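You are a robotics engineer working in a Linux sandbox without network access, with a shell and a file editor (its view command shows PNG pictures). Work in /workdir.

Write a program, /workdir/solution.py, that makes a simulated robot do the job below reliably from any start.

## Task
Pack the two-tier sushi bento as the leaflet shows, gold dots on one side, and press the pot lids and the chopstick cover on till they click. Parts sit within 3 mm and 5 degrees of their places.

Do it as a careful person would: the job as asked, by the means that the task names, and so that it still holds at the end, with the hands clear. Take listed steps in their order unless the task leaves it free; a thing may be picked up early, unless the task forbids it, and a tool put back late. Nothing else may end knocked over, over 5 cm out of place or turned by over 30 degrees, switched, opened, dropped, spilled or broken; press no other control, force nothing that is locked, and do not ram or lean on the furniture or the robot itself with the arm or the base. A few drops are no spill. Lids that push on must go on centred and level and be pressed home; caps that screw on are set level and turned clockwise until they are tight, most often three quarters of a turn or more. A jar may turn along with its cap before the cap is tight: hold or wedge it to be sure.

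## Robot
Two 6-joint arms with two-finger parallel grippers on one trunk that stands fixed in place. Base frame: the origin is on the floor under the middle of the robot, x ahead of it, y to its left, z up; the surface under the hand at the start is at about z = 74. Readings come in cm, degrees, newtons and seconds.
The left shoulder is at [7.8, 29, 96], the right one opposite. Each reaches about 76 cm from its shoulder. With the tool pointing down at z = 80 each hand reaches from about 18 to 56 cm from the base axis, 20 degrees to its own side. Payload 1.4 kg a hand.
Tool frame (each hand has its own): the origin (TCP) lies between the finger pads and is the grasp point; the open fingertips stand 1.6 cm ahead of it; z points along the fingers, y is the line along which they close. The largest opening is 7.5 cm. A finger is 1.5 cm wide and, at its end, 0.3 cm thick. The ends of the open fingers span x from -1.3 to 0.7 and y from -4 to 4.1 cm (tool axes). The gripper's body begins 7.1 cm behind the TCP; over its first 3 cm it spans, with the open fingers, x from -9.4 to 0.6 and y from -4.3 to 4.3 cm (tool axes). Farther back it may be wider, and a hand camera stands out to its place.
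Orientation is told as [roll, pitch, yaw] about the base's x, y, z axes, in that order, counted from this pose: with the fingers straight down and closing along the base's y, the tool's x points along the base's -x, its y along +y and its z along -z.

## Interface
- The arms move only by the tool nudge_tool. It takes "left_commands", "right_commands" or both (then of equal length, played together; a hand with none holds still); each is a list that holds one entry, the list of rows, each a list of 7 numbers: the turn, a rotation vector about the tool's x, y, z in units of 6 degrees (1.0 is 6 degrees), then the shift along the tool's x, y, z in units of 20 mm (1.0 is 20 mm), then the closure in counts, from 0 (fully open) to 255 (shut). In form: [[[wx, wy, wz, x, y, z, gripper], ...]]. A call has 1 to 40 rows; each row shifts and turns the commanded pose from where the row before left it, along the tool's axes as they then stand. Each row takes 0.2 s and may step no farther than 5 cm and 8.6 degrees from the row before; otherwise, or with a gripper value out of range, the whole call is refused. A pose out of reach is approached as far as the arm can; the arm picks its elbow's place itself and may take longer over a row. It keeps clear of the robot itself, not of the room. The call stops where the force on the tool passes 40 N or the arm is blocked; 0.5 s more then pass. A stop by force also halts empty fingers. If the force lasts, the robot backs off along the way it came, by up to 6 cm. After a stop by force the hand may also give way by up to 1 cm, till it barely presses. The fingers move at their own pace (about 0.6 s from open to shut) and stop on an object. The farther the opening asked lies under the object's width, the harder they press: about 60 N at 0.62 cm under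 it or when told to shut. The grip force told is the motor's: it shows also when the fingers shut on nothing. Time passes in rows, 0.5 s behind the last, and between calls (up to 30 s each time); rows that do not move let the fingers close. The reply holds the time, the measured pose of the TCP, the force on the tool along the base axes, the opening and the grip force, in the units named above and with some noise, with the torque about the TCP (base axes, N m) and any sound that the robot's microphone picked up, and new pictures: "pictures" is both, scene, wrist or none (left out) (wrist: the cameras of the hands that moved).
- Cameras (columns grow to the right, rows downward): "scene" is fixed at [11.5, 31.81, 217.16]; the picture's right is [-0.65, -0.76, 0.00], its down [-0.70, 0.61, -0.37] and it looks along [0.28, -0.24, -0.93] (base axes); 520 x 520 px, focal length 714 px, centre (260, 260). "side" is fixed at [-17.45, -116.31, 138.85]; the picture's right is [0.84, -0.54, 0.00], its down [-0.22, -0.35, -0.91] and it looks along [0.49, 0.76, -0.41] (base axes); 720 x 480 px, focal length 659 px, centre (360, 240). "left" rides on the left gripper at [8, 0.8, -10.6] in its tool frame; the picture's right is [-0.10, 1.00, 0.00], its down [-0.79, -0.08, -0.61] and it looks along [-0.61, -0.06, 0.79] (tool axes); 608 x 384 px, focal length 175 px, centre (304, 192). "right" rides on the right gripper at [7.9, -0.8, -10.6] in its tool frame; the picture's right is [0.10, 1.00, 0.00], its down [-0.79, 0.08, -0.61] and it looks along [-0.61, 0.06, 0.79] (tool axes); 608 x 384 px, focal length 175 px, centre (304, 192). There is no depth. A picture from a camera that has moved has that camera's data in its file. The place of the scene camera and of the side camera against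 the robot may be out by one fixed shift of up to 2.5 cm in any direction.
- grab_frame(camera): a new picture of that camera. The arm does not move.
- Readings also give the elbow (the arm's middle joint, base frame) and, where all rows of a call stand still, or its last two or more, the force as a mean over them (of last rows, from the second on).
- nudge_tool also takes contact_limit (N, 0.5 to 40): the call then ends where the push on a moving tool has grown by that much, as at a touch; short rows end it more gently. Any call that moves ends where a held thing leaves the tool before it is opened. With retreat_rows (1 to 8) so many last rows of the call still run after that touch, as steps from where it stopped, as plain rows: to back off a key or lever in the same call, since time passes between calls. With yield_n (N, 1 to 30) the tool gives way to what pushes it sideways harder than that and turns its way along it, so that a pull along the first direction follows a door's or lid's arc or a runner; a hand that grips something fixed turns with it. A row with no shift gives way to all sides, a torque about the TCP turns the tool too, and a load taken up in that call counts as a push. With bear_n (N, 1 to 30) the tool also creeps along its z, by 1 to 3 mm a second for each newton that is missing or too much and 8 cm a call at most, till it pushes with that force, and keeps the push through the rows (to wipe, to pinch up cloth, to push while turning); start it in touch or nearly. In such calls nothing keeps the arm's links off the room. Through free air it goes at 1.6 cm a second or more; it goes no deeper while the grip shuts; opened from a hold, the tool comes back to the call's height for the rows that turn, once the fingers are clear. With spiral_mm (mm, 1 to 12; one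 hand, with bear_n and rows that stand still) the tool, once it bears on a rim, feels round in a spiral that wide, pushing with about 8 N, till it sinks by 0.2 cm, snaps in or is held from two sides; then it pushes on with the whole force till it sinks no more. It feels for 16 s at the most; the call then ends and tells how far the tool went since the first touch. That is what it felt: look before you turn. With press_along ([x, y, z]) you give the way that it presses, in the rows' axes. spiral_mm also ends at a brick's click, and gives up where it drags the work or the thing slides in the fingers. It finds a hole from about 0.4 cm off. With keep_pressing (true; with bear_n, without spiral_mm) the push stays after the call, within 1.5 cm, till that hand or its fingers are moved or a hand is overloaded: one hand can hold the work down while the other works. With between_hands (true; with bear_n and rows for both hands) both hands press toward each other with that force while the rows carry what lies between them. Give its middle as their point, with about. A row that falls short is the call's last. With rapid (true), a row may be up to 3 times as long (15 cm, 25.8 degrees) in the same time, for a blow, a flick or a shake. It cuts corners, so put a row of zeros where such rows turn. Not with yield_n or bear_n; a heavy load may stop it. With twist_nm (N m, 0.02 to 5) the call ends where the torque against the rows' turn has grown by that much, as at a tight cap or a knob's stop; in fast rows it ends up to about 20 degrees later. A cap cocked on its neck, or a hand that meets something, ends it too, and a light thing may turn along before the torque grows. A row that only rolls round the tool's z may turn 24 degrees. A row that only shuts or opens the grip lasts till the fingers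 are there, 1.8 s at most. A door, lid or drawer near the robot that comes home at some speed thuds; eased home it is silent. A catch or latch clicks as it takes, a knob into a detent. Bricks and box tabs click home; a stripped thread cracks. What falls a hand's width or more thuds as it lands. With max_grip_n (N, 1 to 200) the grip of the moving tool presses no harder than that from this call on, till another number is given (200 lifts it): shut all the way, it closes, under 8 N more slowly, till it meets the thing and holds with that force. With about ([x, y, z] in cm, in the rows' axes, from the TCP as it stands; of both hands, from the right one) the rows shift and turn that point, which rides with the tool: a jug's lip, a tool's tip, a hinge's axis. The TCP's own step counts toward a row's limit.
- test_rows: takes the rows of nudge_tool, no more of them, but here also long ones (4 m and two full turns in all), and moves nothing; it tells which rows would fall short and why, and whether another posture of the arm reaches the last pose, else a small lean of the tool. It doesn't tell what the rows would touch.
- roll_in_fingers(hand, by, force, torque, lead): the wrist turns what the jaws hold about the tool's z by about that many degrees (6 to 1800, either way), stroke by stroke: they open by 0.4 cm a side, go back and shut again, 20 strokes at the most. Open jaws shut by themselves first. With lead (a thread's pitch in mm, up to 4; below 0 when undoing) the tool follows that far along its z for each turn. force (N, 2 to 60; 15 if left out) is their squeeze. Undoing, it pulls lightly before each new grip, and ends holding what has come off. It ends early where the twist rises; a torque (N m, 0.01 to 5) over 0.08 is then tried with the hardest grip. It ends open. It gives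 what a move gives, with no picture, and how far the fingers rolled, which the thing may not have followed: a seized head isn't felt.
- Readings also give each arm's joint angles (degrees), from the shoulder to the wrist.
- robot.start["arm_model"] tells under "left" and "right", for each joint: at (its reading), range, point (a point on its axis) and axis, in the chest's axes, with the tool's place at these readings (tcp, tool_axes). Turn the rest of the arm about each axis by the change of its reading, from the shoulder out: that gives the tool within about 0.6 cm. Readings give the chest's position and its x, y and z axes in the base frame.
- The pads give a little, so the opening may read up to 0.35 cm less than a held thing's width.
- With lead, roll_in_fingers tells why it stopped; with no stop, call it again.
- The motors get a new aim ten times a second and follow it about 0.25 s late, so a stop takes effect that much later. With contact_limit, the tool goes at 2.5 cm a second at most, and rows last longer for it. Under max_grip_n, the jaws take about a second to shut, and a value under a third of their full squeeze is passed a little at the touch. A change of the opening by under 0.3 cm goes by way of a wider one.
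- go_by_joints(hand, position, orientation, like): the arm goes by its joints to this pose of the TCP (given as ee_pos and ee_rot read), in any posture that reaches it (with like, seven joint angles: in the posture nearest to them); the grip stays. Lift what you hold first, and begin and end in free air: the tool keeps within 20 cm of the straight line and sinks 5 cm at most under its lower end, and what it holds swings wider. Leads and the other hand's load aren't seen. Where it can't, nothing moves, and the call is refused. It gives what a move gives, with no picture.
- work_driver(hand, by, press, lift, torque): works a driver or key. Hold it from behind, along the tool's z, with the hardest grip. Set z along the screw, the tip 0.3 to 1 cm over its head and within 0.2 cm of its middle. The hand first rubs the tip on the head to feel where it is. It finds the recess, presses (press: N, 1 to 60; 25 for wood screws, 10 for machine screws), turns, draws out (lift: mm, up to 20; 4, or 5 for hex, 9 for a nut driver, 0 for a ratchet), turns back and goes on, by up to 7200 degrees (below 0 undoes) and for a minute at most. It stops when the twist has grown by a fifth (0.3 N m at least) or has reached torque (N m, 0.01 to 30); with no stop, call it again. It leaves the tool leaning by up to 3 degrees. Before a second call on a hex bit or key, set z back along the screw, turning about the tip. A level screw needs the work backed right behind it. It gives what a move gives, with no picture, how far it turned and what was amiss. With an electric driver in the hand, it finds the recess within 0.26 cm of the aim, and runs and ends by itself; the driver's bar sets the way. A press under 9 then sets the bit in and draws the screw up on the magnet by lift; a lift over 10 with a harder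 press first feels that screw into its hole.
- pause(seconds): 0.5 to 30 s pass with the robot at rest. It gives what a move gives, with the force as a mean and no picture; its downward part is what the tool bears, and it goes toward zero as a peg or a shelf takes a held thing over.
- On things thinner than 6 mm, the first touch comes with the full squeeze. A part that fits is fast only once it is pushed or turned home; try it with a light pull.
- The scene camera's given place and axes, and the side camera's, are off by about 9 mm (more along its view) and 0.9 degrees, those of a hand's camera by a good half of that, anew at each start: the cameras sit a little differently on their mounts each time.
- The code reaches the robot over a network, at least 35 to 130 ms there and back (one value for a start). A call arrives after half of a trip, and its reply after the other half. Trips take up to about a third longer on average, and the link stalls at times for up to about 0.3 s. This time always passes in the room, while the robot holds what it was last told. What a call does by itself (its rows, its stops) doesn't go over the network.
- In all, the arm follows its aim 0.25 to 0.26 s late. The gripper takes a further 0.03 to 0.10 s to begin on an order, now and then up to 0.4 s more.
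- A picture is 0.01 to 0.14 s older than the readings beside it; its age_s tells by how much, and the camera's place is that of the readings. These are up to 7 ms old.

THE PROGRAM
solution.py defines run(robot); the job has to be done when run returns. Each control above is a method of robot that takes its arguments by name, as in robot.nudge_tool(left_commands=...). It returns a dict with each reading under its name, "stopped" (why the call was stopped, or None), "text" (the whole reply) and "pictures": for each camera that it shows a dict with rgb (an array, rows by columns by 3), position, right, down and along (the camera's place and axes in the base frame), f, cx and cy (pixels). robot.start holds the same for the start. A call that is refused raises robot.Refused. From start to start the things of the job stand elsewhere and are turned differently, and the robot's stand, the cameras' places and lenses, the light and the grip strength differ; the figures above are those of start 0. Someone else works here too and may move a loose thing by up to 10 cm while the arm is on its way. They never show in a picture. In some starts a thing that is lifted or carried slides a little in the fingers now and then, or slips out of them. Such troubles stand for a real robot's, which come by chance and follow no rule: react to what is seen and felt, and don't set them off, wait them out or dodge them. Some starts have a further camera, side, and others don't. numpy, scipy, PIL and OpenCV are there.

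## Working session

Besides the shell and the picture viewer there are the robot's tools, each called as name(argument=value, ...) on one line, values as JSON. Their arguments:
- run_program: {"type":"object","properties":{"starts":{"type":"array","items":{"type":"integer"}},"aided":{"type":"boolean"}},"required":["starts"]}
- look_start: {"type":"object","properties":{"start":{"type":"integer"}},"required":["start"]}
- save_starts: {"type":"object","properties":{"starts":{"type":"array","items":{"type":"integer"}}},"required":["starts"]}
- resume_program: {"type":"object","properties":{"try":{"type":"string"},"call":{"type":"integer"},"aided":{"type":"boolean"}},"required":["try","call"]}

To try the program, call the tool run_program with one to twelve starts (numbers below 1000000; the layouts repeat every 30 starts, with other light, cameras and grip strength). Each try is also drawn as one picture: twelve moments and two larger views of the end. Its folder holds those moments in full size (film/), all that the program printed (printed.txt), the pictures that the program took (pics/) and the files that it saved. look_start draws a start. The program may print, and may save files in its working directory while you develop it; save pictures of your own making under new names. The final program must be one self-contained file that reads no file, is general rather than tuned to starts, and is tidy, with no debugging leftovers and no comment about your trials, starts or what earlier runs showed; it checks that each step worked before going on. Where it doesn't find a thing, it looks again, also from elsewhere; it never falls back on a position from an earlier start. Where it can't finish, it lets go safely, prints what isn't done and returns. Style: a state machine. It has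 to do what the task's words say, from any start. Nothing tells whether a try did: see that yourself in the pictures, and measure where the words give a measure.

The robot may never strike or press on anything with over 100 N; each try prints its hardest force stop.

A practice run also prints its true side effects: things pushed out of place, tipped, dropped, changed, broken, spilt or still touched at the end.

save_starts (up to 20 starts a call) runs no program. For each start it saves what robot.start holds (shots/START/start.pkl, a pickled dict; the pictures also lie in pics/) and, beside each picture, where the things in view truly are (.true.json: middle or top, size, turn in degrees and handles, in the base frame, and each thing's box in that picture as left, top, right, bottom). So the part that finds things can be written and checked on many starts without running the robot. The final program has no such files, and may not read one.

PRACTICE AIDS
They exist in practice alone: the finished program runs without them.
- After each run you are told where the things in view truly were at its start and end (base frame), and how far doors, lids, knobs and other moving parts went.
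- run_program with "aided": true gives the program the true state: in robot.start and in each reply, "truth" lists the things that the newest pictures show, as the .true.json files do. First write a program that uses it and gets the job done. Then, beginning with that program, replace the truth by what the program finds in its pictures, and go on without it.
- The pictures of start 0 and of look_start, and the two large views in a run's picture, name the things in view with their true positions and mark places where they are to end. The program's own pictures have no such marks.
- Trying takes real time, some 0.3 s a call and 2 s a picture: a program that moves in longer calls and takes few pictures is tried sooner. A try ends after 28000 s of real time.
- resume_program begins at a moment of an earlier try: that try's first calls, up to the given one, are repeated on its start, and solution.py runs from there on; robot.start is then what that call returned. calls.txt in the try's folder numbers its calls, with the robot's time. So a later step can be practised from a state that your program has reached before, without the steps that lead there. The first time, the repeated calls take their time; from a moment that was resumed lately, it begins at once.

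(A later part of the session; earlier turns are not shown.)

```bash
cd /workdir && cat m/h_task.py
```

```text
# -------------------------------------------------------------------------------------- the job

# A step puts a part of some kind on its seat in the frame of the host, through close fits that begin at
# some height over the seat and have so much play along its x and y. A part with a push is pressed on till it clicks.
Step = namedtuple('Step', 'kind host seat gates push', defaults=((), 0.0))
Gate = namedtuple('Gate', 'height play')
# A move takes a part to a seat; with no host, that is a free spot from where another move can take it on.
Move = namedtuple('Move', 'cost arm grasp host seat')

UPPER_FLOOR = FOOT + FLOOR
SLOT, RIM, RING = [Gate(3.8, (0.3, 0)), Gate(2.85, (0, 0.09))], [Gate(FOOT, (0.1, 0.1))], [Gate(0.5, (0.15, 0.15))]
STEPS = [
    *(Step(DIVIDER, BLACK_TIER, upright(x, 0, FLOOR, 90), SLOT) for x in (SLOT_X, -SLOT_X)),
    *(Step(MAKI[filling], BLACK_TIER, shift(x, y, FLOOR))
      for filling, x in (('carrot', -CELL_X), ('avocado', 0), ('cabbage', CELL_X)) for y in (ROW_Y, -ROW_Y)),
    Step(RED_TIER, BLACK_TIER, shift(z=TIER_HEIGHT - FOOT), RIM),
    Step(DIVIDER, RED_TIER, upright(SLOT_X, 0, UPPER_FLOOR, 90), SLOT),
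    Step(CHILLI_POT, RED_TIER, shift(CELL_X, ROW_Y, UPPER_FLOOR), RING),
    Step(PEANUT_POT, RED_TIER, shift(CELL_X, -ROW_Y, UPPER_FLOOR), RING),
    *(Step(POT_LID, pot, shift(z=1.6), [Gate(0.6, (0.12, 0.12))], 25) for pot in (CHILLI_POT, PEANUT_POT)),
    Step(ROLL, RED_TIER, shift(-6.3, 0, UPPER_FLOOR)),
    Step(BALL, RED_TIER, shift(-0.6, 0, UPPER_FLOOR)),
    Step(LID, RED_TIER, shift(z=TIER_HEIGHT), RIM),
    *(Step(CHOPSTICK, LID, shift(0, y, CRADLE_BED), [Gate(0.9, (0, 0.2))]) for y in (CRADLE_Y, -CRADLE_Y)),
    Step(COVER, LID, shift(z=PLATE_TOP), [Gate(1.5, (0.15, 0.15))], 34),
]
KINDS = [step.kind for step in STEPS]
NUDGES = np.array([(1, 0), (-1, 0), (0, 1), (0, -1), (1, 1), (-1, -1), (1, -1), (-1, 1), (2, 0), (-2, 0), (0, 2), (0, -2)])
PATIENCE = 8


class State(Enum):
    SURVEY = auto()
    CHOOSE = auto()
    SEARCH = auto()
    LOCATE = auto()
    PLAN = auto()
    DRAW_NEARER = auto()
    APPROACH = auto()
    GRASP = auto()
    CARRY = auto()
    SET_DOWN = auto()
    LAY_ASIDE = auto()
    RELEASE = auto()
    PRESS = auto()
    CHECK = auto()
    INSPECT = auto()
    RECOVER = auto()
    PUT_BACK = auto()
    FINISH = auto()
    DONE = auto()


class Job:
    """The state machine. Each state is a method that returns the next state."""

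    def __init__(self, robot):
        self.robot, self.space = robot, Workspace(robot)
        self.model = self.space.model
        self.placed, self.uncovered = [None] * len(STEPS), []
        self.troubles, self.redone, self.dragged = [[] for _ in STEPS], [0] * len(STEPS), [0] * len(STEPS)
        self.index, self.part, self.move, self.origin, self.clicks = 0, None, None, None, 0
        self.spots, self.target, self.helper = [], None, None

    def run(self, state):
        while state is not State.DONE:
            state = checkpoint(self, state)  #D
            try:
                state = getattr(self, state.name.lower())()
            except (Trouble, self.robot.Refused, np.linalg.LinAlgError) as trouble:
                log('TROUBLE', trouble)  #D
                state = self.after(state, trouble)
        if not all(self.placed):
            print('Not done:', ', '.join(step.kind.name for step, part in zip(STEPS, self.placed) if not part))
            print('Because', self.troubles[self.index][-1])

    def after(self, state, trouble):
        """The state that follows some trouble."""
        self.troubles[self.index].append(str(trouble))
        if self.target and state in (State.DRAW_NEARER, State.APPROACH, State.GRASP):
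            self.space.bad_poses.append(self.target)
        if not self.given_up():
            return State.SURVEY if state is State.SURVEY else State.RECOVER
        if state is State.FINISH:
            return State.DONE
        return State.PUT_BACK if state is not State.PUT_BACK and self.move and self.move.arm.held else State.FINISH

    def given_up(self):
        return len(self.troubles[self.index]) > PATIENCE or self.redone[self.index] > 4

    @property
    def step(self):
        return STEPS[self.index]

    def parts(self, kind):
        return [part for part in self.model.parts if part.kind is kind]

    def seat(self, step):
        return self.parts(step.host)[0].world() @ step.seat

    def goal(self, offset=(0, 0)):
        """Where the present move is to leave the part."""
        return nearest_turn(self.part.kind.period, self.seat(self.step) @ shift(*offset), self.part.world())

    def grip(self):
        """Where the tool has to be to grasp the part."""
        grasp = self.move.grasp.reaching()
        return nearest_turn(self.part.kind.period, grasp.basis(self.part), self.move.arm.pose() @ inverse(grasp.pose)) @ grasp.pose

    def holding(self):
        """Whether the fingers stand as wide as the part."""
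        return max(self.move.grasp.width - 0.6, 0.1) < self.move.arm.width < self.move.grasp.width + 0.6

    def sits(self, index, within):
        """Measures by sight whether the part of a step sits in its place."""
        step, part = STEPS[index], self.placed[index]
        host = self.parts(step.host)[0]
        if not (self.space.oversee if host.kind.mark and not part.kind.large else self.space.identify)(part, host):
            return False
        seat = nearest_turn(part.kind.period, self.seat(step), part.world())
        log('CHECK', part, step_of(inverse(seat) @ part.world()) * [1, 1, 1, 57, 57, 57])  #D
        above, lean = (0.3, 1.5) if part.kind.large else (0.8, 12) if part.kind is DIVIDER else (0.35, 6)
        if abs(miss(part.world(), seat)[1]) > above or lean_of(part.world()) > lean:
            return False
        self.model.lay_flat(part, host, step.seat)
        aside, _, turned = miss(part.world(), nearest_turn(part.kind.period, self.seat(step), part.world()))
        log('  flat', step_of(inverse(self.seat(step)) @ part.world())[:2], '%.2f %.1f' % (aside, turned))  #D
        compare(self.space, [part, host])  #D
        return aside < (0.6 if part.kind is DIVIDER else 0.45 if step.gates else within) and turned < 18 * within

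    def undo(self, index):
        """Marks a step as still to be done."""
        self.index, self.placed[index] = index, None
        self.redone[index] += 1
        if self.given_up():
            raise Trouble(f'the {self.step.kind.name} does not stay in its place')

    # States

    def survey(self):
        """Finds everything from above, and learns the errors of arms and cameras."""
        space = self.space
        space.look_from_above()
        self.model.parts.clear()
        space.find(LEAFLET, 1, [space.scene])
        dark = space.add(BLACK_TIER, min(space.candidates(LID, [space.scene], 2), key=lambda hit: abs(hit.y)))
        space.calibrate(space.right, dark, (BLACK_TIER, LID))
        space.register(dark)
        for kind in (LID if dark.kind is BLACK_TIER else BLACK_TIER, RED_TIER, COVER):
            for part in space.find(kind, 1, [space.scene] + space.recent):
                space.register(part)
        space.complete(KINDS)
        snap(space, space.scene, space.overhead, [], [])  #D
        space.calibrate(space.left, dark, (dark.kind,))
        if not any(map(space.identify, self.parts(BLACK_TIER))):
            raise Trouble('the black tier is not to be found')
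        space.chart()
        return State.CHOOSE

    def choose(self):
        """Takes up the first step that is not done, with the part for it that lies nearest to its seat."""
        if all(self.placed):
            return State.FINISH
        self.index = self.placed.index(None)
        if self.step.kind.large and self.uncovered:
            return State.INSPECT
        loose = [part for part in self.parts(self.step.kind) if part not in self.placed]
        if not loose:
            return State.SEARCH
        self.part = min(loose, key=lambda part: miss(part.world(), self.seat(self.step))[0])
        return State.LOCATE

    def search(self):
        """Looks all over the table for a part that is not where it was."""
        self.part = self.space.seek(self.step.kind)
        if not self.part:
            raise Trouble(f'the {self.step.kind.name} is not to be found')
        return State.PLAN

    def locate(self):
        if not self.space.confirm(self.part):
            raise Trouble(f'the {self.part} is not where it was')
        return State.PLAN

    def plan(self):
        """Chooses the arm and the grasp, and a spot to set the part down on the way if one move will not do."""
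        space, part, seat = self.space, self.part, self.seat(self.step)
        self.spots, self.target = [], None
        moves, detour = [], 20 if part.kind is DIVIDER else 8 if part.kind.large else 2.5
        for arm in space.arms:
            cost, grasp = space.best_grasp(arm, part, None, seat, True)
            moves.append(Move(cost, arm, grasp, self.parts(self.step.host)[0], self.step.seat))
        self.move = min(moves, key=lambda move: move.cost)
        if self.move.cost > detour + 1.5:
            for spot in space.free_spots(part, seat):
                onward = detour + min(space.best_grasp(arm, part, spot, seat, True, self.move.cost + 5)[0] for arm in space.arms)
                self.spots += [spot] if np.isfinite(onward) else []
                for arm in space.arms:
                    cost, grasp = space.best_grasp(arm, part, None, spot, False, self.move.cost - onward)
                    if cost + onward < self.move.cost:
                        self.move = Move(cost + onward, arm, grasp, None, spot)
        if self.move.grasp is None:
            return State.DRAW_NEARER
        log('move', part, self.move.arm.side, '%.1f' % self.move.cost, self.move.host, step_of(self.move.grasp.pose @ DOWN) * [1, 1, 1, 57, 57, 57])  #D
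        return State.APPROACH

    def draw_nearer(self):
        """Drags a part to where it is easy to grasp, with the shut fingers on its top."""
        space, part = self.space, self.part
        arm, start = space.nearest_arm(part.world()[:3, 3]), part.world()
        self.dragged[self.index] += 1
        if self.dragged[self.index] > PATIENCE:
            raise Trouble(f'the {part} is out of reach')
        tools = space.drag_plan(arm, part)
        log('drag', len(tools), arm.tool.angles_for(tools[0]), (tools[0] - start)[:3, 3], (tools[-1] - tools[0])[:3, 3])  #D
        self.target = arm.side, tools[0]
        space.lift(arm)
        arm.shut(20)
        space.travel(arm, space.hover(arm, tools[0]))
        for height in (1.5, -1.0):
            if space.look(arm, part)[0] is False or miss(part.world(), start)[0] > 2:
                raise Trouble(f'the {part} is not where it was')
            tool = shift(*(part.world() - start)[:3, 3]) @ tools[0]
            arm.settle(shift(z=miss(arm.pose(), tool)[1]) @ tool, 0.2, 0.5)
            arm.descend(tool, height, 0.4)
        if abs(miss(arm.pose(), tool)[1]) > 0.8:
            raise Trouble(f'the fingers do not come down on the {part}')
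        offset, lag = shift(*(arm.pose() - tools[0])[:3, 3]), 0
        for tool in tools[1:]:
            before, expected = arm.pose(), part.world()
            arm.stroke(offset @ tool, 5 if part.kind.large else 3)
            expected = part.pose = shift(*(arm.pose() - before)[:2, 3]) @ expected
            self.model.loosen(part, spread(0.3, 0, 0, 2))
            seen = space.look(arm, part)[0]
            lag += miss(part.world(), expected)[0]
            log('  dragged', (arm.pose() - tool)[:3, 3], (part.world() - expected)[:3, 3], arm.reply[arm.side + '_force'])  #D
            if seen is False or lag > part.kind.radius / 2 + 0.2:
                break
        arm.ease()
        arm.rise(2.5)
        if not space.confirm(part) or miss(part.world(), start)[0] < 0.3:
            raise Trouble(f'the {part} does not come nearer')
        return State.PLAN

    def approach(self):
        """Brings the open fingers about the part; where one of them is lower, it comes down well clear of the part."""
        space, part, (_, arm, grasp, _, _) = self.space, self.part, self.move
        planned = space.effort(arm, part, grasp.basis(part), grasp.reaching(), 1.6)[1]
        if planned is None:
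            raise Trouble(f'the {part} is out of reach')
        self.target, closing = (arm.side, planned), planned[:3, 1]
        clear = shift(*-1.3 * closing[:2] * closing[2])
        arm.opening = min(grasp.width + 1.6, WIDEST)
        space.travel(arm, space.hover(arm, clear @ planned))
        for height in (min(part.kind.height, 2.5) + 0.3, 0):
            if not space.look(arm, part)[0] or miss(self.grip(), planned)[0] > 2.5:
                raise Trouble(f'the {part} is not where it was')
            arm.settle(shift(z=miss(arm.pose(), self.grip())[1]) @ clear @ self.grip(), 0.15, 1.0)
            arm.descend(clear @ self.grip(), height)
            if miss(arm.pose(), self.grip())[1] > height + 0.5 + abs(closing[2]):
                raise Trouble(f'the fingers met something on their way to the {part}')
        return State.GRASP

    def grasp(self):
        """Shuts the fingers, lifts the part a little and makes sure that it has come along."""
        space, part, (_, arm, grasp, _, _) = self.space, self.part, self.move
        space.look(arm, part)
        if not arm.settle(self.grip(), 0.08, 0.15):
            arm.slide(self.grip())
        arm.shut(part.kind.squeeze)
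        log('width', arm.width, grasp.width, arm.reply[arm.side + '_gripper_force'], step_of(inverse(self.grip()) @ arm.pose()) * [1, 1, 1, 57, 57, 57])  #D
        if not self.holding():
            raise Trouble(f'the fingers missed the {part}')
        space.take_hold(arm, part, grasp)
        self.origin = arm.pose()
        arm.rise(2.0)
        seen = space.look(arm, part)[0]
        if (seen is False and grasp.width < 1) or not self.holding():
            raise Trouble(f'the {part} has not come along')
        log('in hand', step_of(part.pose @ grasp.pose) * [1, 1, 1, 57, 57, 57])  #D
        return State.CARRY if self.move.host else State.LAY_ASIDE

    def lower_at(self, tool):
        """Sets the held part down on the table with the tool at this pose; tells whether its way was free."""
        space, arm = self.space, self.move.arm
        space.travel(arm, space.hover(arm, tool, 2))
        arm.settle(shift(z=miss(arm.pose(), tool)[1]) @ tool, 0.2, 0.5)
        arm.descend(tool, -1.5, 0.5)
        if not self.holding():
            raise Trouble(f'the {self.part} is not in the hand')
        return miss(arm.pose(), tool)[1] < 1.1

    def lay_aside(self):
        """Sets the part down on the chosen spot or, if it meets something there, on another free one."""
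        space, part, (_, arm, grasp, _, chosen) = self.space, self.part, self.move
        for spot in [chosen] + self.spots:
            tool = space.effort(arm, part, spot, grasp, 0.8)[1]
            if tool is not None and all(math.dist(spot[:2, 3], bad) > 3 for bad in space.bad_spots):
                if self.lower_at(tool):
                    space.let_go(arm, None)
                    return State.LOCATE
                space.bad_spots.append(spot[:2, 3])
        raise Trouble(f'there is no room to set the {part} down')

    def carry(self):
        """Takes the part over its seat; a large one stays high, so that it does not hide its host.
        A divider shows only its edge to the hand that holds it, so the other hand comes to look."""
        space, part, (_, arm, grasp, host, seat) = self.space, self.part, self.move
        tool = space.effort(arm, part, host.world() @ seat, grasp._replace(pose=inverse(part.pose)), 0.8)[1]
        if tool is None:
            tool = space.effort(arm, part, host.world() @ seat, grasp, 0.8)[1]
        if tool is None:
            raise Trouble(f'the {part} cannot be set down as it is held')
        space.travel(arm, space.hover(arm, tool, 7 if part.kind.large else 2))
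        self.helper = space.assist(arm) if part.kind is DIVIDER else None
        return State.SET_DOWN

    def watch(self):
        """Looks at the held part and its host, and tells how far the part is from its goal."""
        seen = self.space.look(self.move.arm, self.part, self.move.host)
        if self.helper:
            self.space.look(self.helper, self.move.host, self.part)
        if not self.holding():
            raise Trouble(f'the {self.part} is not in the hand')
        if seen[1] is False:
            raise Trouble(f'the {self.move.host} is not where it was')
        return miss(self.part.world(), self.goal())

    def align(self, offset, height, within):
        """Brings the held part to this height over its seat, by sight; tells whether it got there."""
        arm, part = self.move.arm, self.part
        for _ in range(5):
            self.watch()
            tool = self.goal(offset) @ inverse(part.pose)
            aside, above, turned = miss(part.world(), self.goal(offset))
            log('  align %.2f: %.2f %.2f %.1f' % (height, aside, above, turned))  #D
            error, low = aside + turned * DEG * part.kind.radius / 3, above < height + 0.3
            if error < within and low:
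                break
            if error > 0.3 and not low:
                arm.settle(shift(z=above) @ tool, 0.15, 0.5)
            if not arm.descend(tool, height if above < height + 4 else height + 2):
                return False
            if above < height + 4 and not arm.settle(shift(z=height) @ tool, within * 0.6, 0.15):
                return False
            if error < 2 * within and low:
                break
        return True

    def enter(self, gate, offset):
        """Lowers the held part through a close fit; where it meets an edge it is lifted and tried a little
        aside. Gives the offset at which it went in. A large part hides its host, so it is left on the edge,
        where both can be seen before it is taken up again."""
        arm, part, last = self.move.arm, self.part, gate is self.step.gates[-1]
        nudges = [nudge * gate.play for nudge in NUDGES if (nudge * gate.play != 0).sum() == (nudge != 0).sum()]
        nudges = [0, 0] + (nudges[:8] if self.redone[self.index] or not part.kind.large else [])
        for tries, nudge in enumerate(nudges, 1):
            if self.align(offset + nudge, gate.height + (0.5 if part.kind.radius > 6 else 0.35), 0.1):
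                tool = self.goal(offset + nudge) @ inverse(part.pose)
                arm.descend(tool, gate.height - (0.2 if last else 0.75), 0.3)
                if last:
                    arm.descend(tool, -1.0)
            if last and self.step.push and arm.clicks == self.clicks:
                arm.push(place(part.pose, part.kind.height * UP[None])[0], 10, gate.height + 0.3)
            height = self.watch()[1]
            log('  seated?', offset + nudge, step_of(inverse(self.goal()) @ part.world()) * [1, 1, 1, 57, 57, 57], arm.clicks - self.clicks)  #D
            deep = gate.height - 0.25 if self.step.push else min(gate.height / 2 + 0.03, 0.6) if last else gate.height - 0.5
            if height < deep or (self.step.push and arm.clicks > self.clicks):
                return offset + nudge
            if part.kind.large and tries == len(nudges) and height < gate.height + 0.5:
                return offset + nudge
            arm.rise(max(gate.height - height, 0) + 1.0)
        raise Trouble(f'the {part} does not go in')

    def set_down(self):
        """Lowers the part onto its seat. One that has no close fit there is then slid to its exact place."""
        (_, arm, _, host, seat), part = self.move, self.part
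        self.clicks, offset = arm.clicks, np.zeros(2)
        if self.step.gates:
            for gate in self.step.gates:
                offset = self.enter(gate, offset)
            return State.RELEASE
        if self.align(offset, 0.35, 0.1):
            arm.descend(self.goal() @ inverse(part.pose), -1.0, 0.4)
        height = self.watch()[1]
        log('  seated?', step_of(inverse(self.goal()) @ part.world()) * [1, 1, 1, 57, 57, 57])  #D
        if height > 0.45:
            raise Trouble(f'the {part} meets something on its way down')
        self.model.lay_flat(part, host, seat)
        for _ in range(3):
            aside, _, turned = miss(part.world(), self.goal())
            log('  shove %.2f %.1f' % (aside, turned))  #D
            if aside < 0.1 and turned < 2:
                break
            arm.settle(shift(z=0.05) @ self.goal() @ inverse(part.pose), 0.06, 0.1)
            self.watch()
        return State.RELEASE

    def release(self):
        arm = self.move.arm
        self.space.let_go(arm, self.move.host)
        return State.PRESS if self.step.push and arm.clicks == self.clicks else State.CHECK

    def press(self):
        """Presses the part home with the shut fingers."""
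        space, part, arm = self.space, self.part, self.move.arm
        seen = space.identify(part, self.move.host)
        log('before press', step_of(inverse(self.goal()) @ part.world()) * [1, 1, 1, 57, 57, 57])  #D
        if not seen or miss(part.world(), self.goal())[0] > 0.35:
            return State.CHECK
        for x in (0, 7, -7) if part.kind.large else (0,):
            top = np.array([[x, 0, part.kind.height]])
            tool = space.poke(arm, place(part.world(), top)[0])
            arm.shut(20)
            space.travel(arm, space.hover(arm, tool, 2))
            space.look(arm, self.move.host, part)
            tool = space.poke(arm, place(part.world(), top)[0])
            arm.descend(tool, 0.5)
            arm.settle(shift(z=0.5) @ tool, 0.1, 0.2)
            arm.descend(tool, -1.0, 0.4)
            arm.push(FINGERTIP * UP, self.step.push, 1.5)
            log('pressed', miss(arm.pose(), tool), arm.clicks - self.clicks)  #D
            arm.rise(2.0)
            if arm.clicks > self.clicks:
                break
        return State.CHECK

    def check(self):
        """Accepts the step if its part has clicked, or sits well."""
        self.placed[self.index] = self.part
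        if self.step.push:
            self.sits(self.index, 0.27)  #D
            if self.move.arm.clicks == self.clicks:
                self.undo(self.index)
        elif self.sits(self.index, 0.2 if self.redone[self.index] < 2 else 0.27):
            self.uncovered += [] if self.step.gates else [self.index]
        else:
            self.undo(self.index)
        return State.CHOOSE

    def inspect(self):
        """Makes sure that the parts have stayed in their places, before they are covered."""
        while self.uncovered:
            index = self.uncovered[-1]
            well = self.sits(index, 0.27)
            self.uncovered.pop()
            if not well:
                self.undo(index)
                break
        return State.CHOOSE

    def recover(self):
        """Gets the hands clear, and finds out what has moved."""
        space, arm = self.space, self.move and self.move.arm
        if arm and arm.held and not self.holding():
            seat = self.seat(self.step)
            inside = self.parts(BLACK_TIER)[0].kind.hull.distance(
                place(inverse(self.parts(BLACK_TIER)[0].world()), arm.held.world()[None, :3, 3]) * [1, 1, 0], 1) < 0.5
            space.drop(arm, seat[2, 3] if inside else rest_height(self.part.kind), spread(1.5, 0.5, 8, 15))
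            arm.open(self.move.grasp.width + 0.8)
            if space.confirm(self.part):
                return State.PLAN
        elif arm and not arm.held and not arm.opening:
            arm.open(arm.width + 1.0)
        again = len(self.troubles[self.index]) % 3 == 0 and self.step.kind is not DIVIDER
        if arm and arm.held and (self.step.kind.large or again or not self.move.host):
            return State.PUT_BACK
        space.refresh(KINDS)
        if arm and arm.held:
            if not space.identify(self.move.host):
                raise Trouble(f'the {self.move.host} is not to be found')
            return State.CARRY
        return State.CHOOSE

    def put_back(self):
        """Lays the held part down where it was taken from."""
        self.lower_at(self.origin)
        self.space.let_go(self.move.arm, None)
        return State.FINISH if self.given_up() else State.LOCATE

    def finish(self):
        """Takes the hands clear; what one still holds is first lowered till it rests."""
        for arm in self.space.arms:
            if arm.held:
                arm.descend(arm.pose(), TABLE - arm.held.world()[2, 3] - 0.5)
                self.space.let_go(arm, None)
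            self.space.park(arm)
        return State.DONE


def run(robot):
    Job(robot).run(State.SURVEY)
```

```bash
cd /workdir && cat m/g_space.py
```

```text
# -------------------------------------------------------------------------------- the work space

SHELF_BOX = box((-20, 16), (-45, 45), (TABLE, 88))
SHELF = Body([SHELF_BOX])
WHOLE_TABLE = np.array([16.0, -95.0]), np.array([90.0, 50.0])
NEIGHBOURS = np.array([step for step in product((-1, 0, 1), repeat=2) if any(step)])
SWEEP = [(26, -65), (44, -66), (60, -55), (28, -35), (48, -25), (28, -5), (46, 0), (64, 5), (28, 20), (48, 22)]


class Workspace:
    """The table with its parts, the arms and the cameras: looks, finds things and finds ways."""

    def __init__(self, robot):
        self.robot, self.model = robot, Model()
        self.arms = self.right, self.left = Arm(robot, self.model, 'right'), Arm(robot, self.model, 'left')
        picture = robot.start['pictures']['scene']
        self.overhead = Node(self.model, None, camera_pose(picture), spread(1.8, 2.0, 1.0, 1.0))
        self.overhead_gain = colour_gain([picture])
        self.scene, self.extent, self.racks, self.recent = None, None, [], []
        self.mistakes, self.bad_spots, self.bad_poses = [], [], []

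    # Room to move

    def gaps(self, body, pose, reach, ignore=(), hollows=True):
        """The gaps, up to reach, between a body at this pose and the things about it, with or
        without their hollows, and its height over the table."""
        corners = place(pose, body.corners)
        low, high = corners.min(0) - reach, corners.max(0) + reach
        gaps = [SHELF.gap(body, pose, reach)]
        for part in self.model.parts:
            at, margin = part.world(), 1.5 if part.kind is LEAFLET else 0.0
            near = (np.maximum(low - at[:3, 3], at[:3, 3] - high) < part.kind.radius + part.kind.height).all()
            if near and part not in ignore and not isinstance(part.parent, Tool):
                other = part.kind.body if hollows else part.kind.hull
                gaps.append(other.gap(body, inverse(at) @ pose, reach + margin) - margin)
        return np.array(gaps), low[2] + reach - TABLE

    def room(self, arm, pose, reach):
        """How much room, up to reach, the hand and what it holds have with the tool at this pose.
        The height over the table counts half, as unknown things may lie there."""
        bodies = [(hand_body(round(max(arm.width, arm.opening), 1)), pose)]
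        if arm.held:
            bodies.append((arm.held.kind.hull, pose @ arm.held.pose))
        gaps = [self.gaps(body, at, reach, hollows=False) for body, at in bodies]
        return min(min(between.min(), (above - 0.6) / 2) for between, above in gaps)

    def hover(self, arm, pose, least=3.0):
        """The lowest pose above this one that has room all round."""
        for height in np.arange(least, 14, 0.5):
            if self.room(arm, shift(z=height) @ pose, 1.4) >= 1.3:
                break
        return shift(z=height) @ pose

    def lift(self, arm):
        """Takes the hand straight up till it has room."""
        if self.room(arm, arm.pose(), 1.2) < 1.1:
            arm.slide(self.hover(arm, arm.pose(), 0.5), 0.7)

    def route(self, arm, end):
        """Joint angles by way of which the arm gets through free air to these. The farther it is
        from the start and from the end, the more room it keeps."""
        start = arm.tool.angles
        ends = [arm.tool.pose_at(q) for q in (start, end)]
        rooms = [self.room(arm, pose, 3.0) - 0.3 for pose in ends]

        def free(q, growth):
            pose = arm.tool.pose_at(q)
            needs = [room + growth * (miss(pose, near)[0] + miss(pose, near)[2] / 8) for room, near in zip(rooms, ends)]
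            return self.room(arm, pose, 2.6) >= min(2.5, *needs)

        for growth, pull, rise in product((0.3, 0.0), (0, 15, 30), (0, 2, 4, 7, 10, 14, 18)):
            height = min(pose[2, 3] for pose in ends) + rise
            above = [within_range(arm.tool.angles_for(shift(z=max(height - pose[2, 3], 0)) @ pose)) for pose in ends]
            middle = within_range((above[0] + above[1]) / 2 + pull * np.array([0, -1, 1.2, -0.2, 0, 0]))
            way = [start, above[0], middle, above[1], end]
            between = (q for a, b in zip(way, way[1:]) for q in np.linspace(a, b, 2 + int(np.abs(b - a).max() / 2))[1:])
            if all(free(q, growth) for q in between):
                log('  route', growth, pull, rise)  #D
                return way[1:]
        raise Trouble(f'no free way for the {arm.side} arm')

    def other(self, arm):
        return self.left if arm is self.right else self.right

    def go(self, arm, angles):
        self.lift(arm)
        arm.swing(self.route(arm, within_range(angles)))

    def travel(self, arm, pose):
        self.park(self.other(arm))
        self.go(arm, arm.tool.angles_for(pose))

    def park(self, arm, angles=None):
        angles = REST[arm.side] if angles is None else angles
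        if np.abs(arm.tool.angles - angles).max() > 5:
            self.go(arm, angles)

    # Looking

    def look(self, arm, *wanted):
        return self.observe(arm, arm.picture(), [part for part in wanted if part])

    def observe(self, arm, picture, wanted):
        """Corrects the model by the parts near a hand's camera, the wanted ones first. Tells for
        each of those what track tells."""
        view, model, other = arm.view(picture), self.model, self.other(arm)
        for block in hand_body(round(other.width, 1)).blocks:
            view.hide(place(other.pose(), block.points), 2)
        for part in {*wanted, *(each.base() for each in wanted)} - {arm.held}:
            model.loosen(part, spread(0.03, 0, 0, 0.2))
        results = [(track_held if part is arm.held else track)(model, view, arm.camera, part) for part in wanted]
        for part in model.parts:
            middle = place(inverse(arm.camera.world()), part.world()[None, :3, 3])[0]
            near = middle[2] > 0 and norm(middle) < 18 + 1.5 * part.kind.radius
            if near and part.kind.outlines and part not in wanted and part is not arm.held:
                notice(model, view, arm.camera, part)
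        view.pose = arm.camera.world()
        self.recent = self.recent[-5:] + [view]
        snap(self, view, arm.camera, wanted, results)  #D
        return results

    def viewpoint(self, arm, point, distance, spin=0.0, side=0.0, heading=None):
        """A pose from which the hand's camera sees a point from about this far; with a heading, from straight above."""
        bearing, best = (arm.bearing(point), 0) if heading is None else (heading, -15)
        choices = [(farther, tilt) for farther in (0, 3, 6, 10, 15, 22, 30) for tilt in (0, 12, 24, 36, 48, -8, -15, -30)]
        for farther, tilt in sorted(choices, key=lambda choice: choice[0] + ((choice[1] - best) / 15) ** 2):
            sight = (distance + farther) * np.array([0.26, 0, -0.97]) + [-8, 0, 10.6]
            pose = upright(*point, bearing) @ turn('y', -tilt) @ turn('x', side) @ turn('z', spin) @ DOWN @ shift(*sight)
            hidden = SHELF_BOX.hides((pose @ arm.camera.pose)[:3, 3], point[None], 2.0)[0] and point[0] > 18
            if np.isfinite(strain(arm.tool.angles_for(pose))) and not hidden and self.room(arm, pose, 3.0) >= 2.4:
                return pose
        return None

    def assist(self, arm):
        """Brings the other hand to where its camera sees from the side what this one holds; gives that arm, if it got there."""
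        other, held = self.other(arm), arm.held.world()
        pose = self.viewpoint(other, held[:3, 3], 32, side=45 if other is self.right else -45, heading=wrap(yaw_of(held), 180))
        if pose is None:
            return None
        self.go(other, other.tool.angles_for(pose))
        self.model.loosen(arm.held, [0.4, 0, 0.3, 0, 2 * DEG, 0])
        return other

    def nearest_arm(self, point):
        return min(self.arms, key=lambda arm: norm(point[:2] - arm.foot))

    def look_from_above(self):
        for arm in self.arms:
            self.park(arm, ASIDE)
        picture = self.robot.grab_frame(camera='scene')['pictures']['scene']
        self.scene = View(picture, self.overhead_gain, self.overhead.world())

    def glimpse(self, part):
        """Where a large dark part shows in a new picture from above."""
        self.look_from_above()
        hit = search([self.scene], LID, TABLE, part.world()[:2, 3] - 5, part.world()[:2, 3] + 5)[0]
        return upright(hit.x, hit.y, TABLE, hit.yaw)

    def calibrate(self, arm, part, kinds):
        """Learns an arm's errors, and its camera's mount and colours, from views of a large part;
        they also tell which of these kinds it is."""
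        shots, before = [], self.glimpse(part)
        for distance, spin, side in ((27, 0, 0), (25, 30, 8), (22, 70, 0), (20, 15, -10), (23, -30, 8), (21, -70, 0),
                                     (19, -15, -8), (25, 0, 15)):
            pose = self.viewpoint(arm, part.world()[:3, 3] + 2 * UP, distance, spin, side)
            if pose is not None:
                self.travel(arm, pose)
                shots.append((arm.picture(), arm.reply))
        if len(shots) < 4:
            raise Trouble(f'the {arm.side} camera cannot get near the {part}')
        aside, _, turned = miss(nearest_turn(180, self.glimpse(part), before), before)
        if aside > 0.7 or turned > 5:
            raise Trouble(f'the {part} has been moved')
        self.learn(arm, part, kinds, shots)

    def learn(self, arm, part, kinds, shots):
        self.model.loosen(part, spread(3, 0, 0, 5))
        pictures, latest = [picture for picture, _ in shots], arm.reply
        arm.gain = colour_gain(pictures)
        if not fit_fingers(self.model, pictures, arm.gain, arm.camera, arm.width):
            raise Trouble(f'the {arm.side} camera does not see its fingers')
        results = {kind: [] for kind in kinds}
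        for picture, reply in shots:
            arm.take(reply)
            for part.kind in kinds:
                results[part.kind].append(measure(self.model, arm.view(picture), arm.camera, part))
        scores = {kind: np.mean([fit.share / (1 + surprise / 25) for fit, surprise in results[kind]]) for kind in kinds}
        part.kind = max(kinds, key=scores.get)
        log('scores', arm.side, [(kind.name, round(score, 2)) for kind, score in scores.items()])  #D
        if scores[part.kind] < 0.4:
            raise Trouble(f'the {arm.side} camera does not make out the {part}')
        steps = np.array([fit.step for fit, _ in results[part.kind]]) / spread(1, 1, 3, 3)
        for k in np.argsort(norm(steps - np.median(steps, 0))):
            arm.take(shots[k][1])
            view = arm.view(pictures[k])
            track(self.model, view, arm.camera, part)
            view.pose = arm.camera.world()
            self.recent = self.recent[-7:] + [view]
            snap(self, view, arm.camera, [part], [])  #D
        arm.take(latest)
        log('errors', arm.side, arm.tool.errors)  #D

    # Finding things

    def candidates(self, kind, views, count=1):
        """The best places for a part of this kind in what the known parts leave free of the views."""
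        self.scene.pose = self.overhead.world()
        yaws = np.arange(-125, -54, 2.5) if kind is LEAFLET else np.arange(0, 180, 3) if kind.radius > 6 else None
        low, high = WHOLE_TABLE[0] + 0.7 * kind.radius, WHOLE_TABLE[1] - (0, 1.5 * kind.radius)
        return search([view.without(self.model.parts) for view in views], kind, rest_height(kind), low, high, yaws, count)

    def add(self, kind, hit):
        log('found', kind.name, np.array(hit))  #D
        return Part(self.model, kind, upright(hit.x, hit.y, rest_height(kind), hit.yaw),
                    rest_spread(kind) + spread(2.5 if kind.large else 0.5, 0, 0, 0))

    def register(self, part):
        """Corrects the overhead camera and a large part by each other."""
        track(self.model, self.scene, self.overhead, part)

    def lose(self, part):
        self.model.parts.remove(part)

    def find(self, kind, count, views):
        """Adds up to so many parts of a kind to the model."""
        return [self.add(kind, hit) for hit in self.candidates(kind, views, count) if hit.score > 0.15]

    def confirm(self, part):
        """Makes sure of a part by a close look, or else takes it out of the model."""
        try:
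            found = self.identify(part)
        except Trouble:
            found = False
        if not found:
            self.mistakes.append(part.kind)
            self.lose(part)
        return found

    def refresh(self, kinds):
        """Brings the model up to date from above; kinds lists the parts that should lie about."""
        self.look_from_above()
        for part in [part for part in self.model.parts if part.parent is None and part.kind.outlines]:
            x, y, z = part.world()[:3, 3]
            if part.kind.large:
                self.register(part)
            elif part.kind is not CHOPSTICK and search([self.scene], part.kind, z, (x - 1, y - 1), (x + 1, y + 1))[0].score < 0.1:
                self.lose(part)
        self.complete(kinds)

    def complete(self, kinds):
        """Adds the parts of these kinds that the model lacks and that show from above, unless that view has misled twice."""
        for kind in sorted(dict.fromkeys(kinds), key=lambda kind: kind is CHOPSTICK):
            lacking = kinds.count(kind) - sum(part.kind is kind for part in self.model.parts)
            if lacking > 0 and self.mistakes.count(kind) < 2:
                self.find(kind, lacking, [self.scene])

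    def sweep(self):
        """Gives views of the whole table: one from above, then some through the hands' cameras."""
        self.look_from_above()
        yield self.scene
        for point in np.c_[SWEEP, np.full(len(SWEEP), TABLE)]:
            arm = self.nearest_arm(point)
            pose = self.viewpoint(arm, point, 26)
            if pose is not None:
                self.travel(arm, pose)
                self.look(arm)
                yield self.recent[-1]

    def seek(self, kind):
        """Searches the table for one more part of a kind, and makes sure of it by a close look."""
        hits, wrong = [hit for view in self.sweep() for hit in self.candidates(kind, [view], 2)], []
        for hit in sorted(hits, reverse=True):
            if hit.score > 0.15 and len(wrong) < 6 and all(math.dist(hit[1:3], spot) > 2 for spot in wrong):
                part = self.add(kind, hit)
                if self.confirm(part):
                    return part
                wrong.append(hit[1:3])
        return None

    def oversee(self, part, host):
        """Looks into a tier from over its middle, so that its whole rim shows, and tells whether a part is seen in it."""
        point = (host.world() @ shift(z=host.kind.height))[:3, 3]
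        arm = self.nearest_arm(point)
        self.lift(arm)
        arm.opening = WIDEST
        pose = self.viewpoint(arm, point, 17, heading=wrap(yaw_of(host.world()) + 90, 180))
        if pose is None:
            return self.identify(part, host)
        self.travel(arm, pose)
        return self.look(arm, host, part)[1] or self.identify(part, host)

    def identify(self, part, host=None):
        """Takes a close look at a part, and from other sides if it is not made out or to tell which way round it lies."""
        misses = 0
        for side, spin in ((0, 0), (1, 0), (-1, 0), (1, 40), (-1, -40), (1, -40), (-1, 40)):
            point = place(part.world(), np.array([[0, side * part.kind.radius, part.kind.height / 2]]))[0]
            arm = self.nearest_arm(point)
            self.lift(arm)
            if not arm.held:
                arm.opening = WIDEST
            pose = self.viewpoint(arm, point, 15 + part.kind.height, spin)
            if pose is None:
                continue
            self.travel(arm, pose)
            seen = self.look(arm, host, part)[-1]
            misses += seen is False
            if misses > (2 if part.kind is DIVIDER else 1):
                return False
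            if seen and (part.facing > 0.9 or not (part.kind.mark or part.kind is CHOPSTICK)):
                return True
        return False

    def plans(self):
        """The corners of each part on a map of the table, which has two cells to the cm."""
        return {part: ((place(part.world(), part.kind.body.corners)[:, :2] - WHOLE_TABLE[0]) * 2).astype(np.int32)
                for part in self.model.parts}

    def chart(self):
        """Notes how far the table is known to go, and where the racks stand, which are of its colour."""
        plans = self.plans()
        self.extent = cv2.convexHull(np.vstack(list(plans.values())))
        racked = ([plan for part, plan in plans.items() if part.kind is kind] for kind in (DIVIDER, CHOPSTICK))
        self.racks = [cv2.convexHull(np.vstack(group)) for group in racked if group]

    def bare_table(self, part):
        """A map of where the table is bare but for this part."""
        xs, ys = (np.arange(a, b, 0.5, np.float32) for a, b in zip(*WHOLE_TABLE))
        bare = ground_map([self.scene], ('table', 'sheen'), [TABLE], xs, ys)[0]
        bare = (cv2.medianBlur(bare, 3) > 0.5).astype(np.uint8)
        for rack in self.racks:
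            cv2.fillConvexPoly(bare, rack, 0)
            cv2.polylines(bare, [rack], True, 0, 6)
        for other, plan in self.plans().items():
            cv2.fillConvexPoly(bare, cv2.convexHull(plan), int(other is part))
        return bare

    def free_spots(self, part, seat):
        """Poses on bare table in which a part can be set down on its way to a seat, if possible
        with bare table behind them for a low hand, and away from the spots that have given trouble."""
        self.look_from_above()
        bare = self.bare_table(part)
        inside = cv2.fillConvexPoly(np.zeros_like(bare), self.extent, 1)
        room, clear = (cv2.distanceTransform(area, cv2.DIST_L2, 5) / 2 for area in (bare * inside, bare))
        grid = WHOLE_TABLE[0] + np.stack(np.indices(bare.shape)[::-1], -1) / 2
        feet = [self.nearest_arm(pose[:3, 3]).foot for pose in (part.world(), seat)]
        cost = np.maximum(*(np.abs(norm(grid - foot) - 42) for foot in feet)) + 4 * np.maximum(part.kind.radius + 3 - room, 0)
        back = (feet[0] - grid) / norm(feet[0] - grid)[..., None]
        for behind in (12, 16):
            cost += 3 * np.maximum(4 - sample(clear, (grid + behind * back - WHOLE_TABLE[0]) * 2), 0)
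        cost += 5 * np.maximum(norm(grid - feet[0]) - 62, 0)
        for spot in self.bad_spots:
            cost[norm(grid - spot) < 4] = np.inf
        cost[room < part.kind.radius + 0.8] = np.inf
        spots = []
        for _ in range(5):
            spot = grid.reshape(-1, 2)[cost.argmin()]
            if np.isfinite(cost.min()):
                spots += [upright(*spot, TABLE, yaw) for yaw in np.arange(0, part.kind.period or 1, 30)]
            cost[norm(grid - spot) < 5] = np.inf
        return spots

    # Holding

    def take_hold(self, arm, part, grasp):
        """Fixes a part to a hand whose fingers have shut on it and so have centred it."""
        part.spin(yaw_of(inverse(part.world()) @ nearest_turn(part.kind.period, part.world(), arm.pose() @ inverse(grasp.pose))))
        self.model.hand_over(part, arm.tool)
        part.pose = pose_of(step_of(part.pose @ grasp.pose) * [1, 0, 1, 0, 1, 0]) @ inverse(grasp.pose)
        self.model.loosen(part, spread(0.06, 0.06, 1.5, 1.5))
        arm.held = part

    def let_go(self, arm, host):
        """Opens the fingers as far as there is room, and takes them straight up."""
        part = arm.held
        arm.ease()
        if host:
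            self.model.hand_over(part, host)
            self.model.loosen(part, spread(0.15, 0.1, 1.5, 2))
            arm.held = None
        else:
            self.drop(arm, rest_height(part.kind), rest_spread(part.kind))
        for opening in np.minimum(arm.width + np.array([2.0, 1.6, 1.2, 0.8]), WIDEST):
            if self.gaps(hand_body(round(opening, 1)), arm.pose(), 0.5, (part,))[0].min() > 0.35:
                break
        arm.open(opening)
        arm.rise(2.0)
        self.lift(arm)

    def drop(self, arm, floor, sigma):
        """Takes a part that has left the fingers to lie somewhere under them, at about this height."""
        part, arm.held = arm.held, None
        pose = part.world()
        part.put(None, upright(*pose[:2, 3], floor, yaw_of(pose)), sigma)

    # Planning

    def poke(self, arm, point):
        """The steepest pose in easy reach that has the fingertips at this point."""
        pitches = np.array([8, 15, 22, 30, 38, 46])
        tools = upright(*point, arm.bearing(point)) @ turn('y', -pitches) @ DOWN @ shift(z=-FINGERTIP)
        return tools[np.argmin(strain(arm.tool.angles_for(shift(z=2) @ tools)) + (pitches / 20) ** 2)]

    def distrust(self, arm, tools):
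        """An extra cost for those poses of a tool that are like ones that have given trouble."""
        return sum(3.0 * (norm(tools[:, :3, 3] - pose[:3, 3]) < 2.5) * (np.abs(tools - pose)[:, :3, :3].max((1, 2)) < 0.3)
                   for side, pose in self.bad_poses if side == arm.side)

    def effort(self, arm, part, pose, grasp, spare, limit=np.inf):
        """The least cost, and the tool's pose for it, of holding a part so at this pose, in any
        turn that leaves the part as it is. spare is how much wider than the part the fingers open."""
        tools = pose @ part.kind.turns @ grasp.pose
        costs = (strain(arm.tool.angles_for(tools)) + strain(arm.tool.angles_for(shift(z=3.0) @ tools))) / 2
        costs += self.distrust(arm, tools)
        ignore = () if np.allclose(pose, part.world()) and not grasp.rough else (part,)
        best = limit, None
        for k in np.argsort(costs):
            if costs[k] >= best[0]:
                break
            tool = shift(z=spare / 2 * abs(tools[k, 2, 1])) @ tools[k]
            gaps, above = self.gaps(hand_body(round(min(grasp.width + spare, WIDEST), 1)), tool, 0.6, ignore)
            cost = costs[k] + 4 * np.square(1 - gaps / 0.6).sum()
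            if gaps.min() > 0.08 and above > (-0.2 if grasp.rough else 0.08) and cost < best[0]:
                best = cost, tools[k]
        return best if best[1] is not None else (np.inf, None)

    def best_grasp(self, arm, part, start, end, final, limit=np.inf):
        """The cost and the grasp with which an arm best takes a part from one pose, or from where it lies, to
        another. For the final move the hand should be steep, as its camera then sees best where the part goes."""
        best = limit, None
        for grasp in part.kind.grasps:
            cost = grasp.cost
            if final:
                cost += np.inf if grasp.rough else (max(lean_of(grasp.pose @ DOWN) - 15, 0) / 10) ** 2
            for at, held, spare in ((grasp.basis(part) if start is None else start, grasp.reaching(), 1.6), (end, grasp, 0.8)):
                if cost < best[0]:
                    cost += self.effort(arm, part, at, held, spare, best[0] - cost)[0]
            if cost < best[0]:
                best = cost, grasp
        return best if best[1] else (np.inf, None)

    def fingertips_fit(self, arm, part, tool):
        gaps, above = self.gaps(hand_body(0), tool, 0.7, (part,))
        return np.isfinite(strain(arm.tool.angles_for(tool))) and min(gaps.min(), above) > 0.5

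    def drag_pose(self, arm, part, point, spare):
        """The tool's pose with its shut fingers at this point on top of a part, and with room to draw back so far."""
        angles = np.array(list(product(range(-60, 61, 15), range(20, 77, 4), range(-90, 91, 30))))
        heading, pitch, spin = angles.T
        tools = (upright(*point, arm.bearing(point)) @ turn('z', heading) @ turn('y', -pitch) @ turn('z', spin)
                 @ DOWN @ shift(z=-FINGERTIP))
        joints = arm.tool.angles_for(shift(z=1.5) @ tools)
        costs = strain(joints) + (np.maximum(70 - joints[:, 2], 0) / 20) ** 2 + pitch / 40 + self.distrust(arm, tools)
        back = shift(*turn('z', arm.bearing(point))[:3, 0] * -spare)
        for k in np.argsort(costs)[:np.isfinite(costs).sum()]:
            if self.fingertips_fit(arm, part, tools[k]) and self.fingertips_fit(arm, part, back @ tools[k]):
                return tools[k]
        return None

    def drag_way(self, arm, part, tool, steps, final, limit):
        """The cost of the best way, made of these steps, on which the tool can drag a part to where it is
        easy to grasp, or at least a little nearer, and the tool's poses on it."""
        start, bare = part.world(), self.bare_table(part).astype(np.float32)
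        tips = (tool @ shift(z=FINGERTIP))[:3, 3]
        queue, seen, best = [(0.0, (0, 0, 0), 0, [])], set(), (limit, None)
        while queue and queue[0][0] < best[0]:
            cost, way, _, tools = heappop(queue)
            if way in seen:
                continue
            seen.add(way)
            pose = shift(*way) @ start
            at = upright(*tips + way, arm.bearing(tips + way) - arm.bearing(tips)) @ shift(*-tips) @ tool
            if tools:
                if self.gaps(part.kind.hull, pose, 0.6, (part,))[0].min() < 0.5 or not self.fingertips_fit(arm, part, at):
                    continue
                gain = math.dist(start[:2, 3], arm.foot) - math.dist(pose[:2, 3], arm.foot)
                total = cost + min(self.best_grasp(arm, part, pose, pose, final, best[0] - cost)[0], 50 - 4 * min(gain, 3))
                best = (total, tools + [at]) if total < best[0] else best
            for step in steps:
                edges = place(shift(*step) @ pose, part.kind.body.points)[:, :2]
                cluttered = 2 - 2 * sample(bare, (edges[None] - WHOLE_TABLE[0]) * 2).mean()
                rate = cluttered + (0.25 if part.kind.large else 0.5)
                heappush(queue, (cost + norm(step) * rate, tuple(way + step), len(seen), tools + [at]))
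        return best

    def drag_plan(self, arm, part):
        """The tool's poses for dragging a part that is hard to grasp where it lies. A small part would tip
        over unless it is drawn straight away from the side on which the fingertips lie."""
        pose, best = part.world(), (50.0, None)
        final = part.kind.large or self.best_grasp(arm, part, None, pose, False)[1] is not None
        headings = [yaw_of(pose)] if part.kind.large else arm.bearing(pose[:3, 3]) + np.array([0, -25, 25, -50, 50])
        for spare, spot, heading in product((4, 0) if part.kind.large else (1,), part.kind.spots, headings):
            frame = upright(*pose[:3, 3], heading)
            steps = (2 * NEIGHBOURS if part.kind.large else np.array([[-1, 0]])) @ (frame[:3, :2].T * 64).round() / 64
            tool = self.drag_pose(arm, part, (frame @ shift(*spot))[:3, 3] + 0.3 * UP, spare)
            if tool is not None:
                cost, tools = self.drag_way(arm, part, tool, steps, final, best[0])
                best = (cost - 2, tools) if tools else best
        if best[1] is None:
            raise Trouble(f'the {part} is out of reach')
        return best[1]
```

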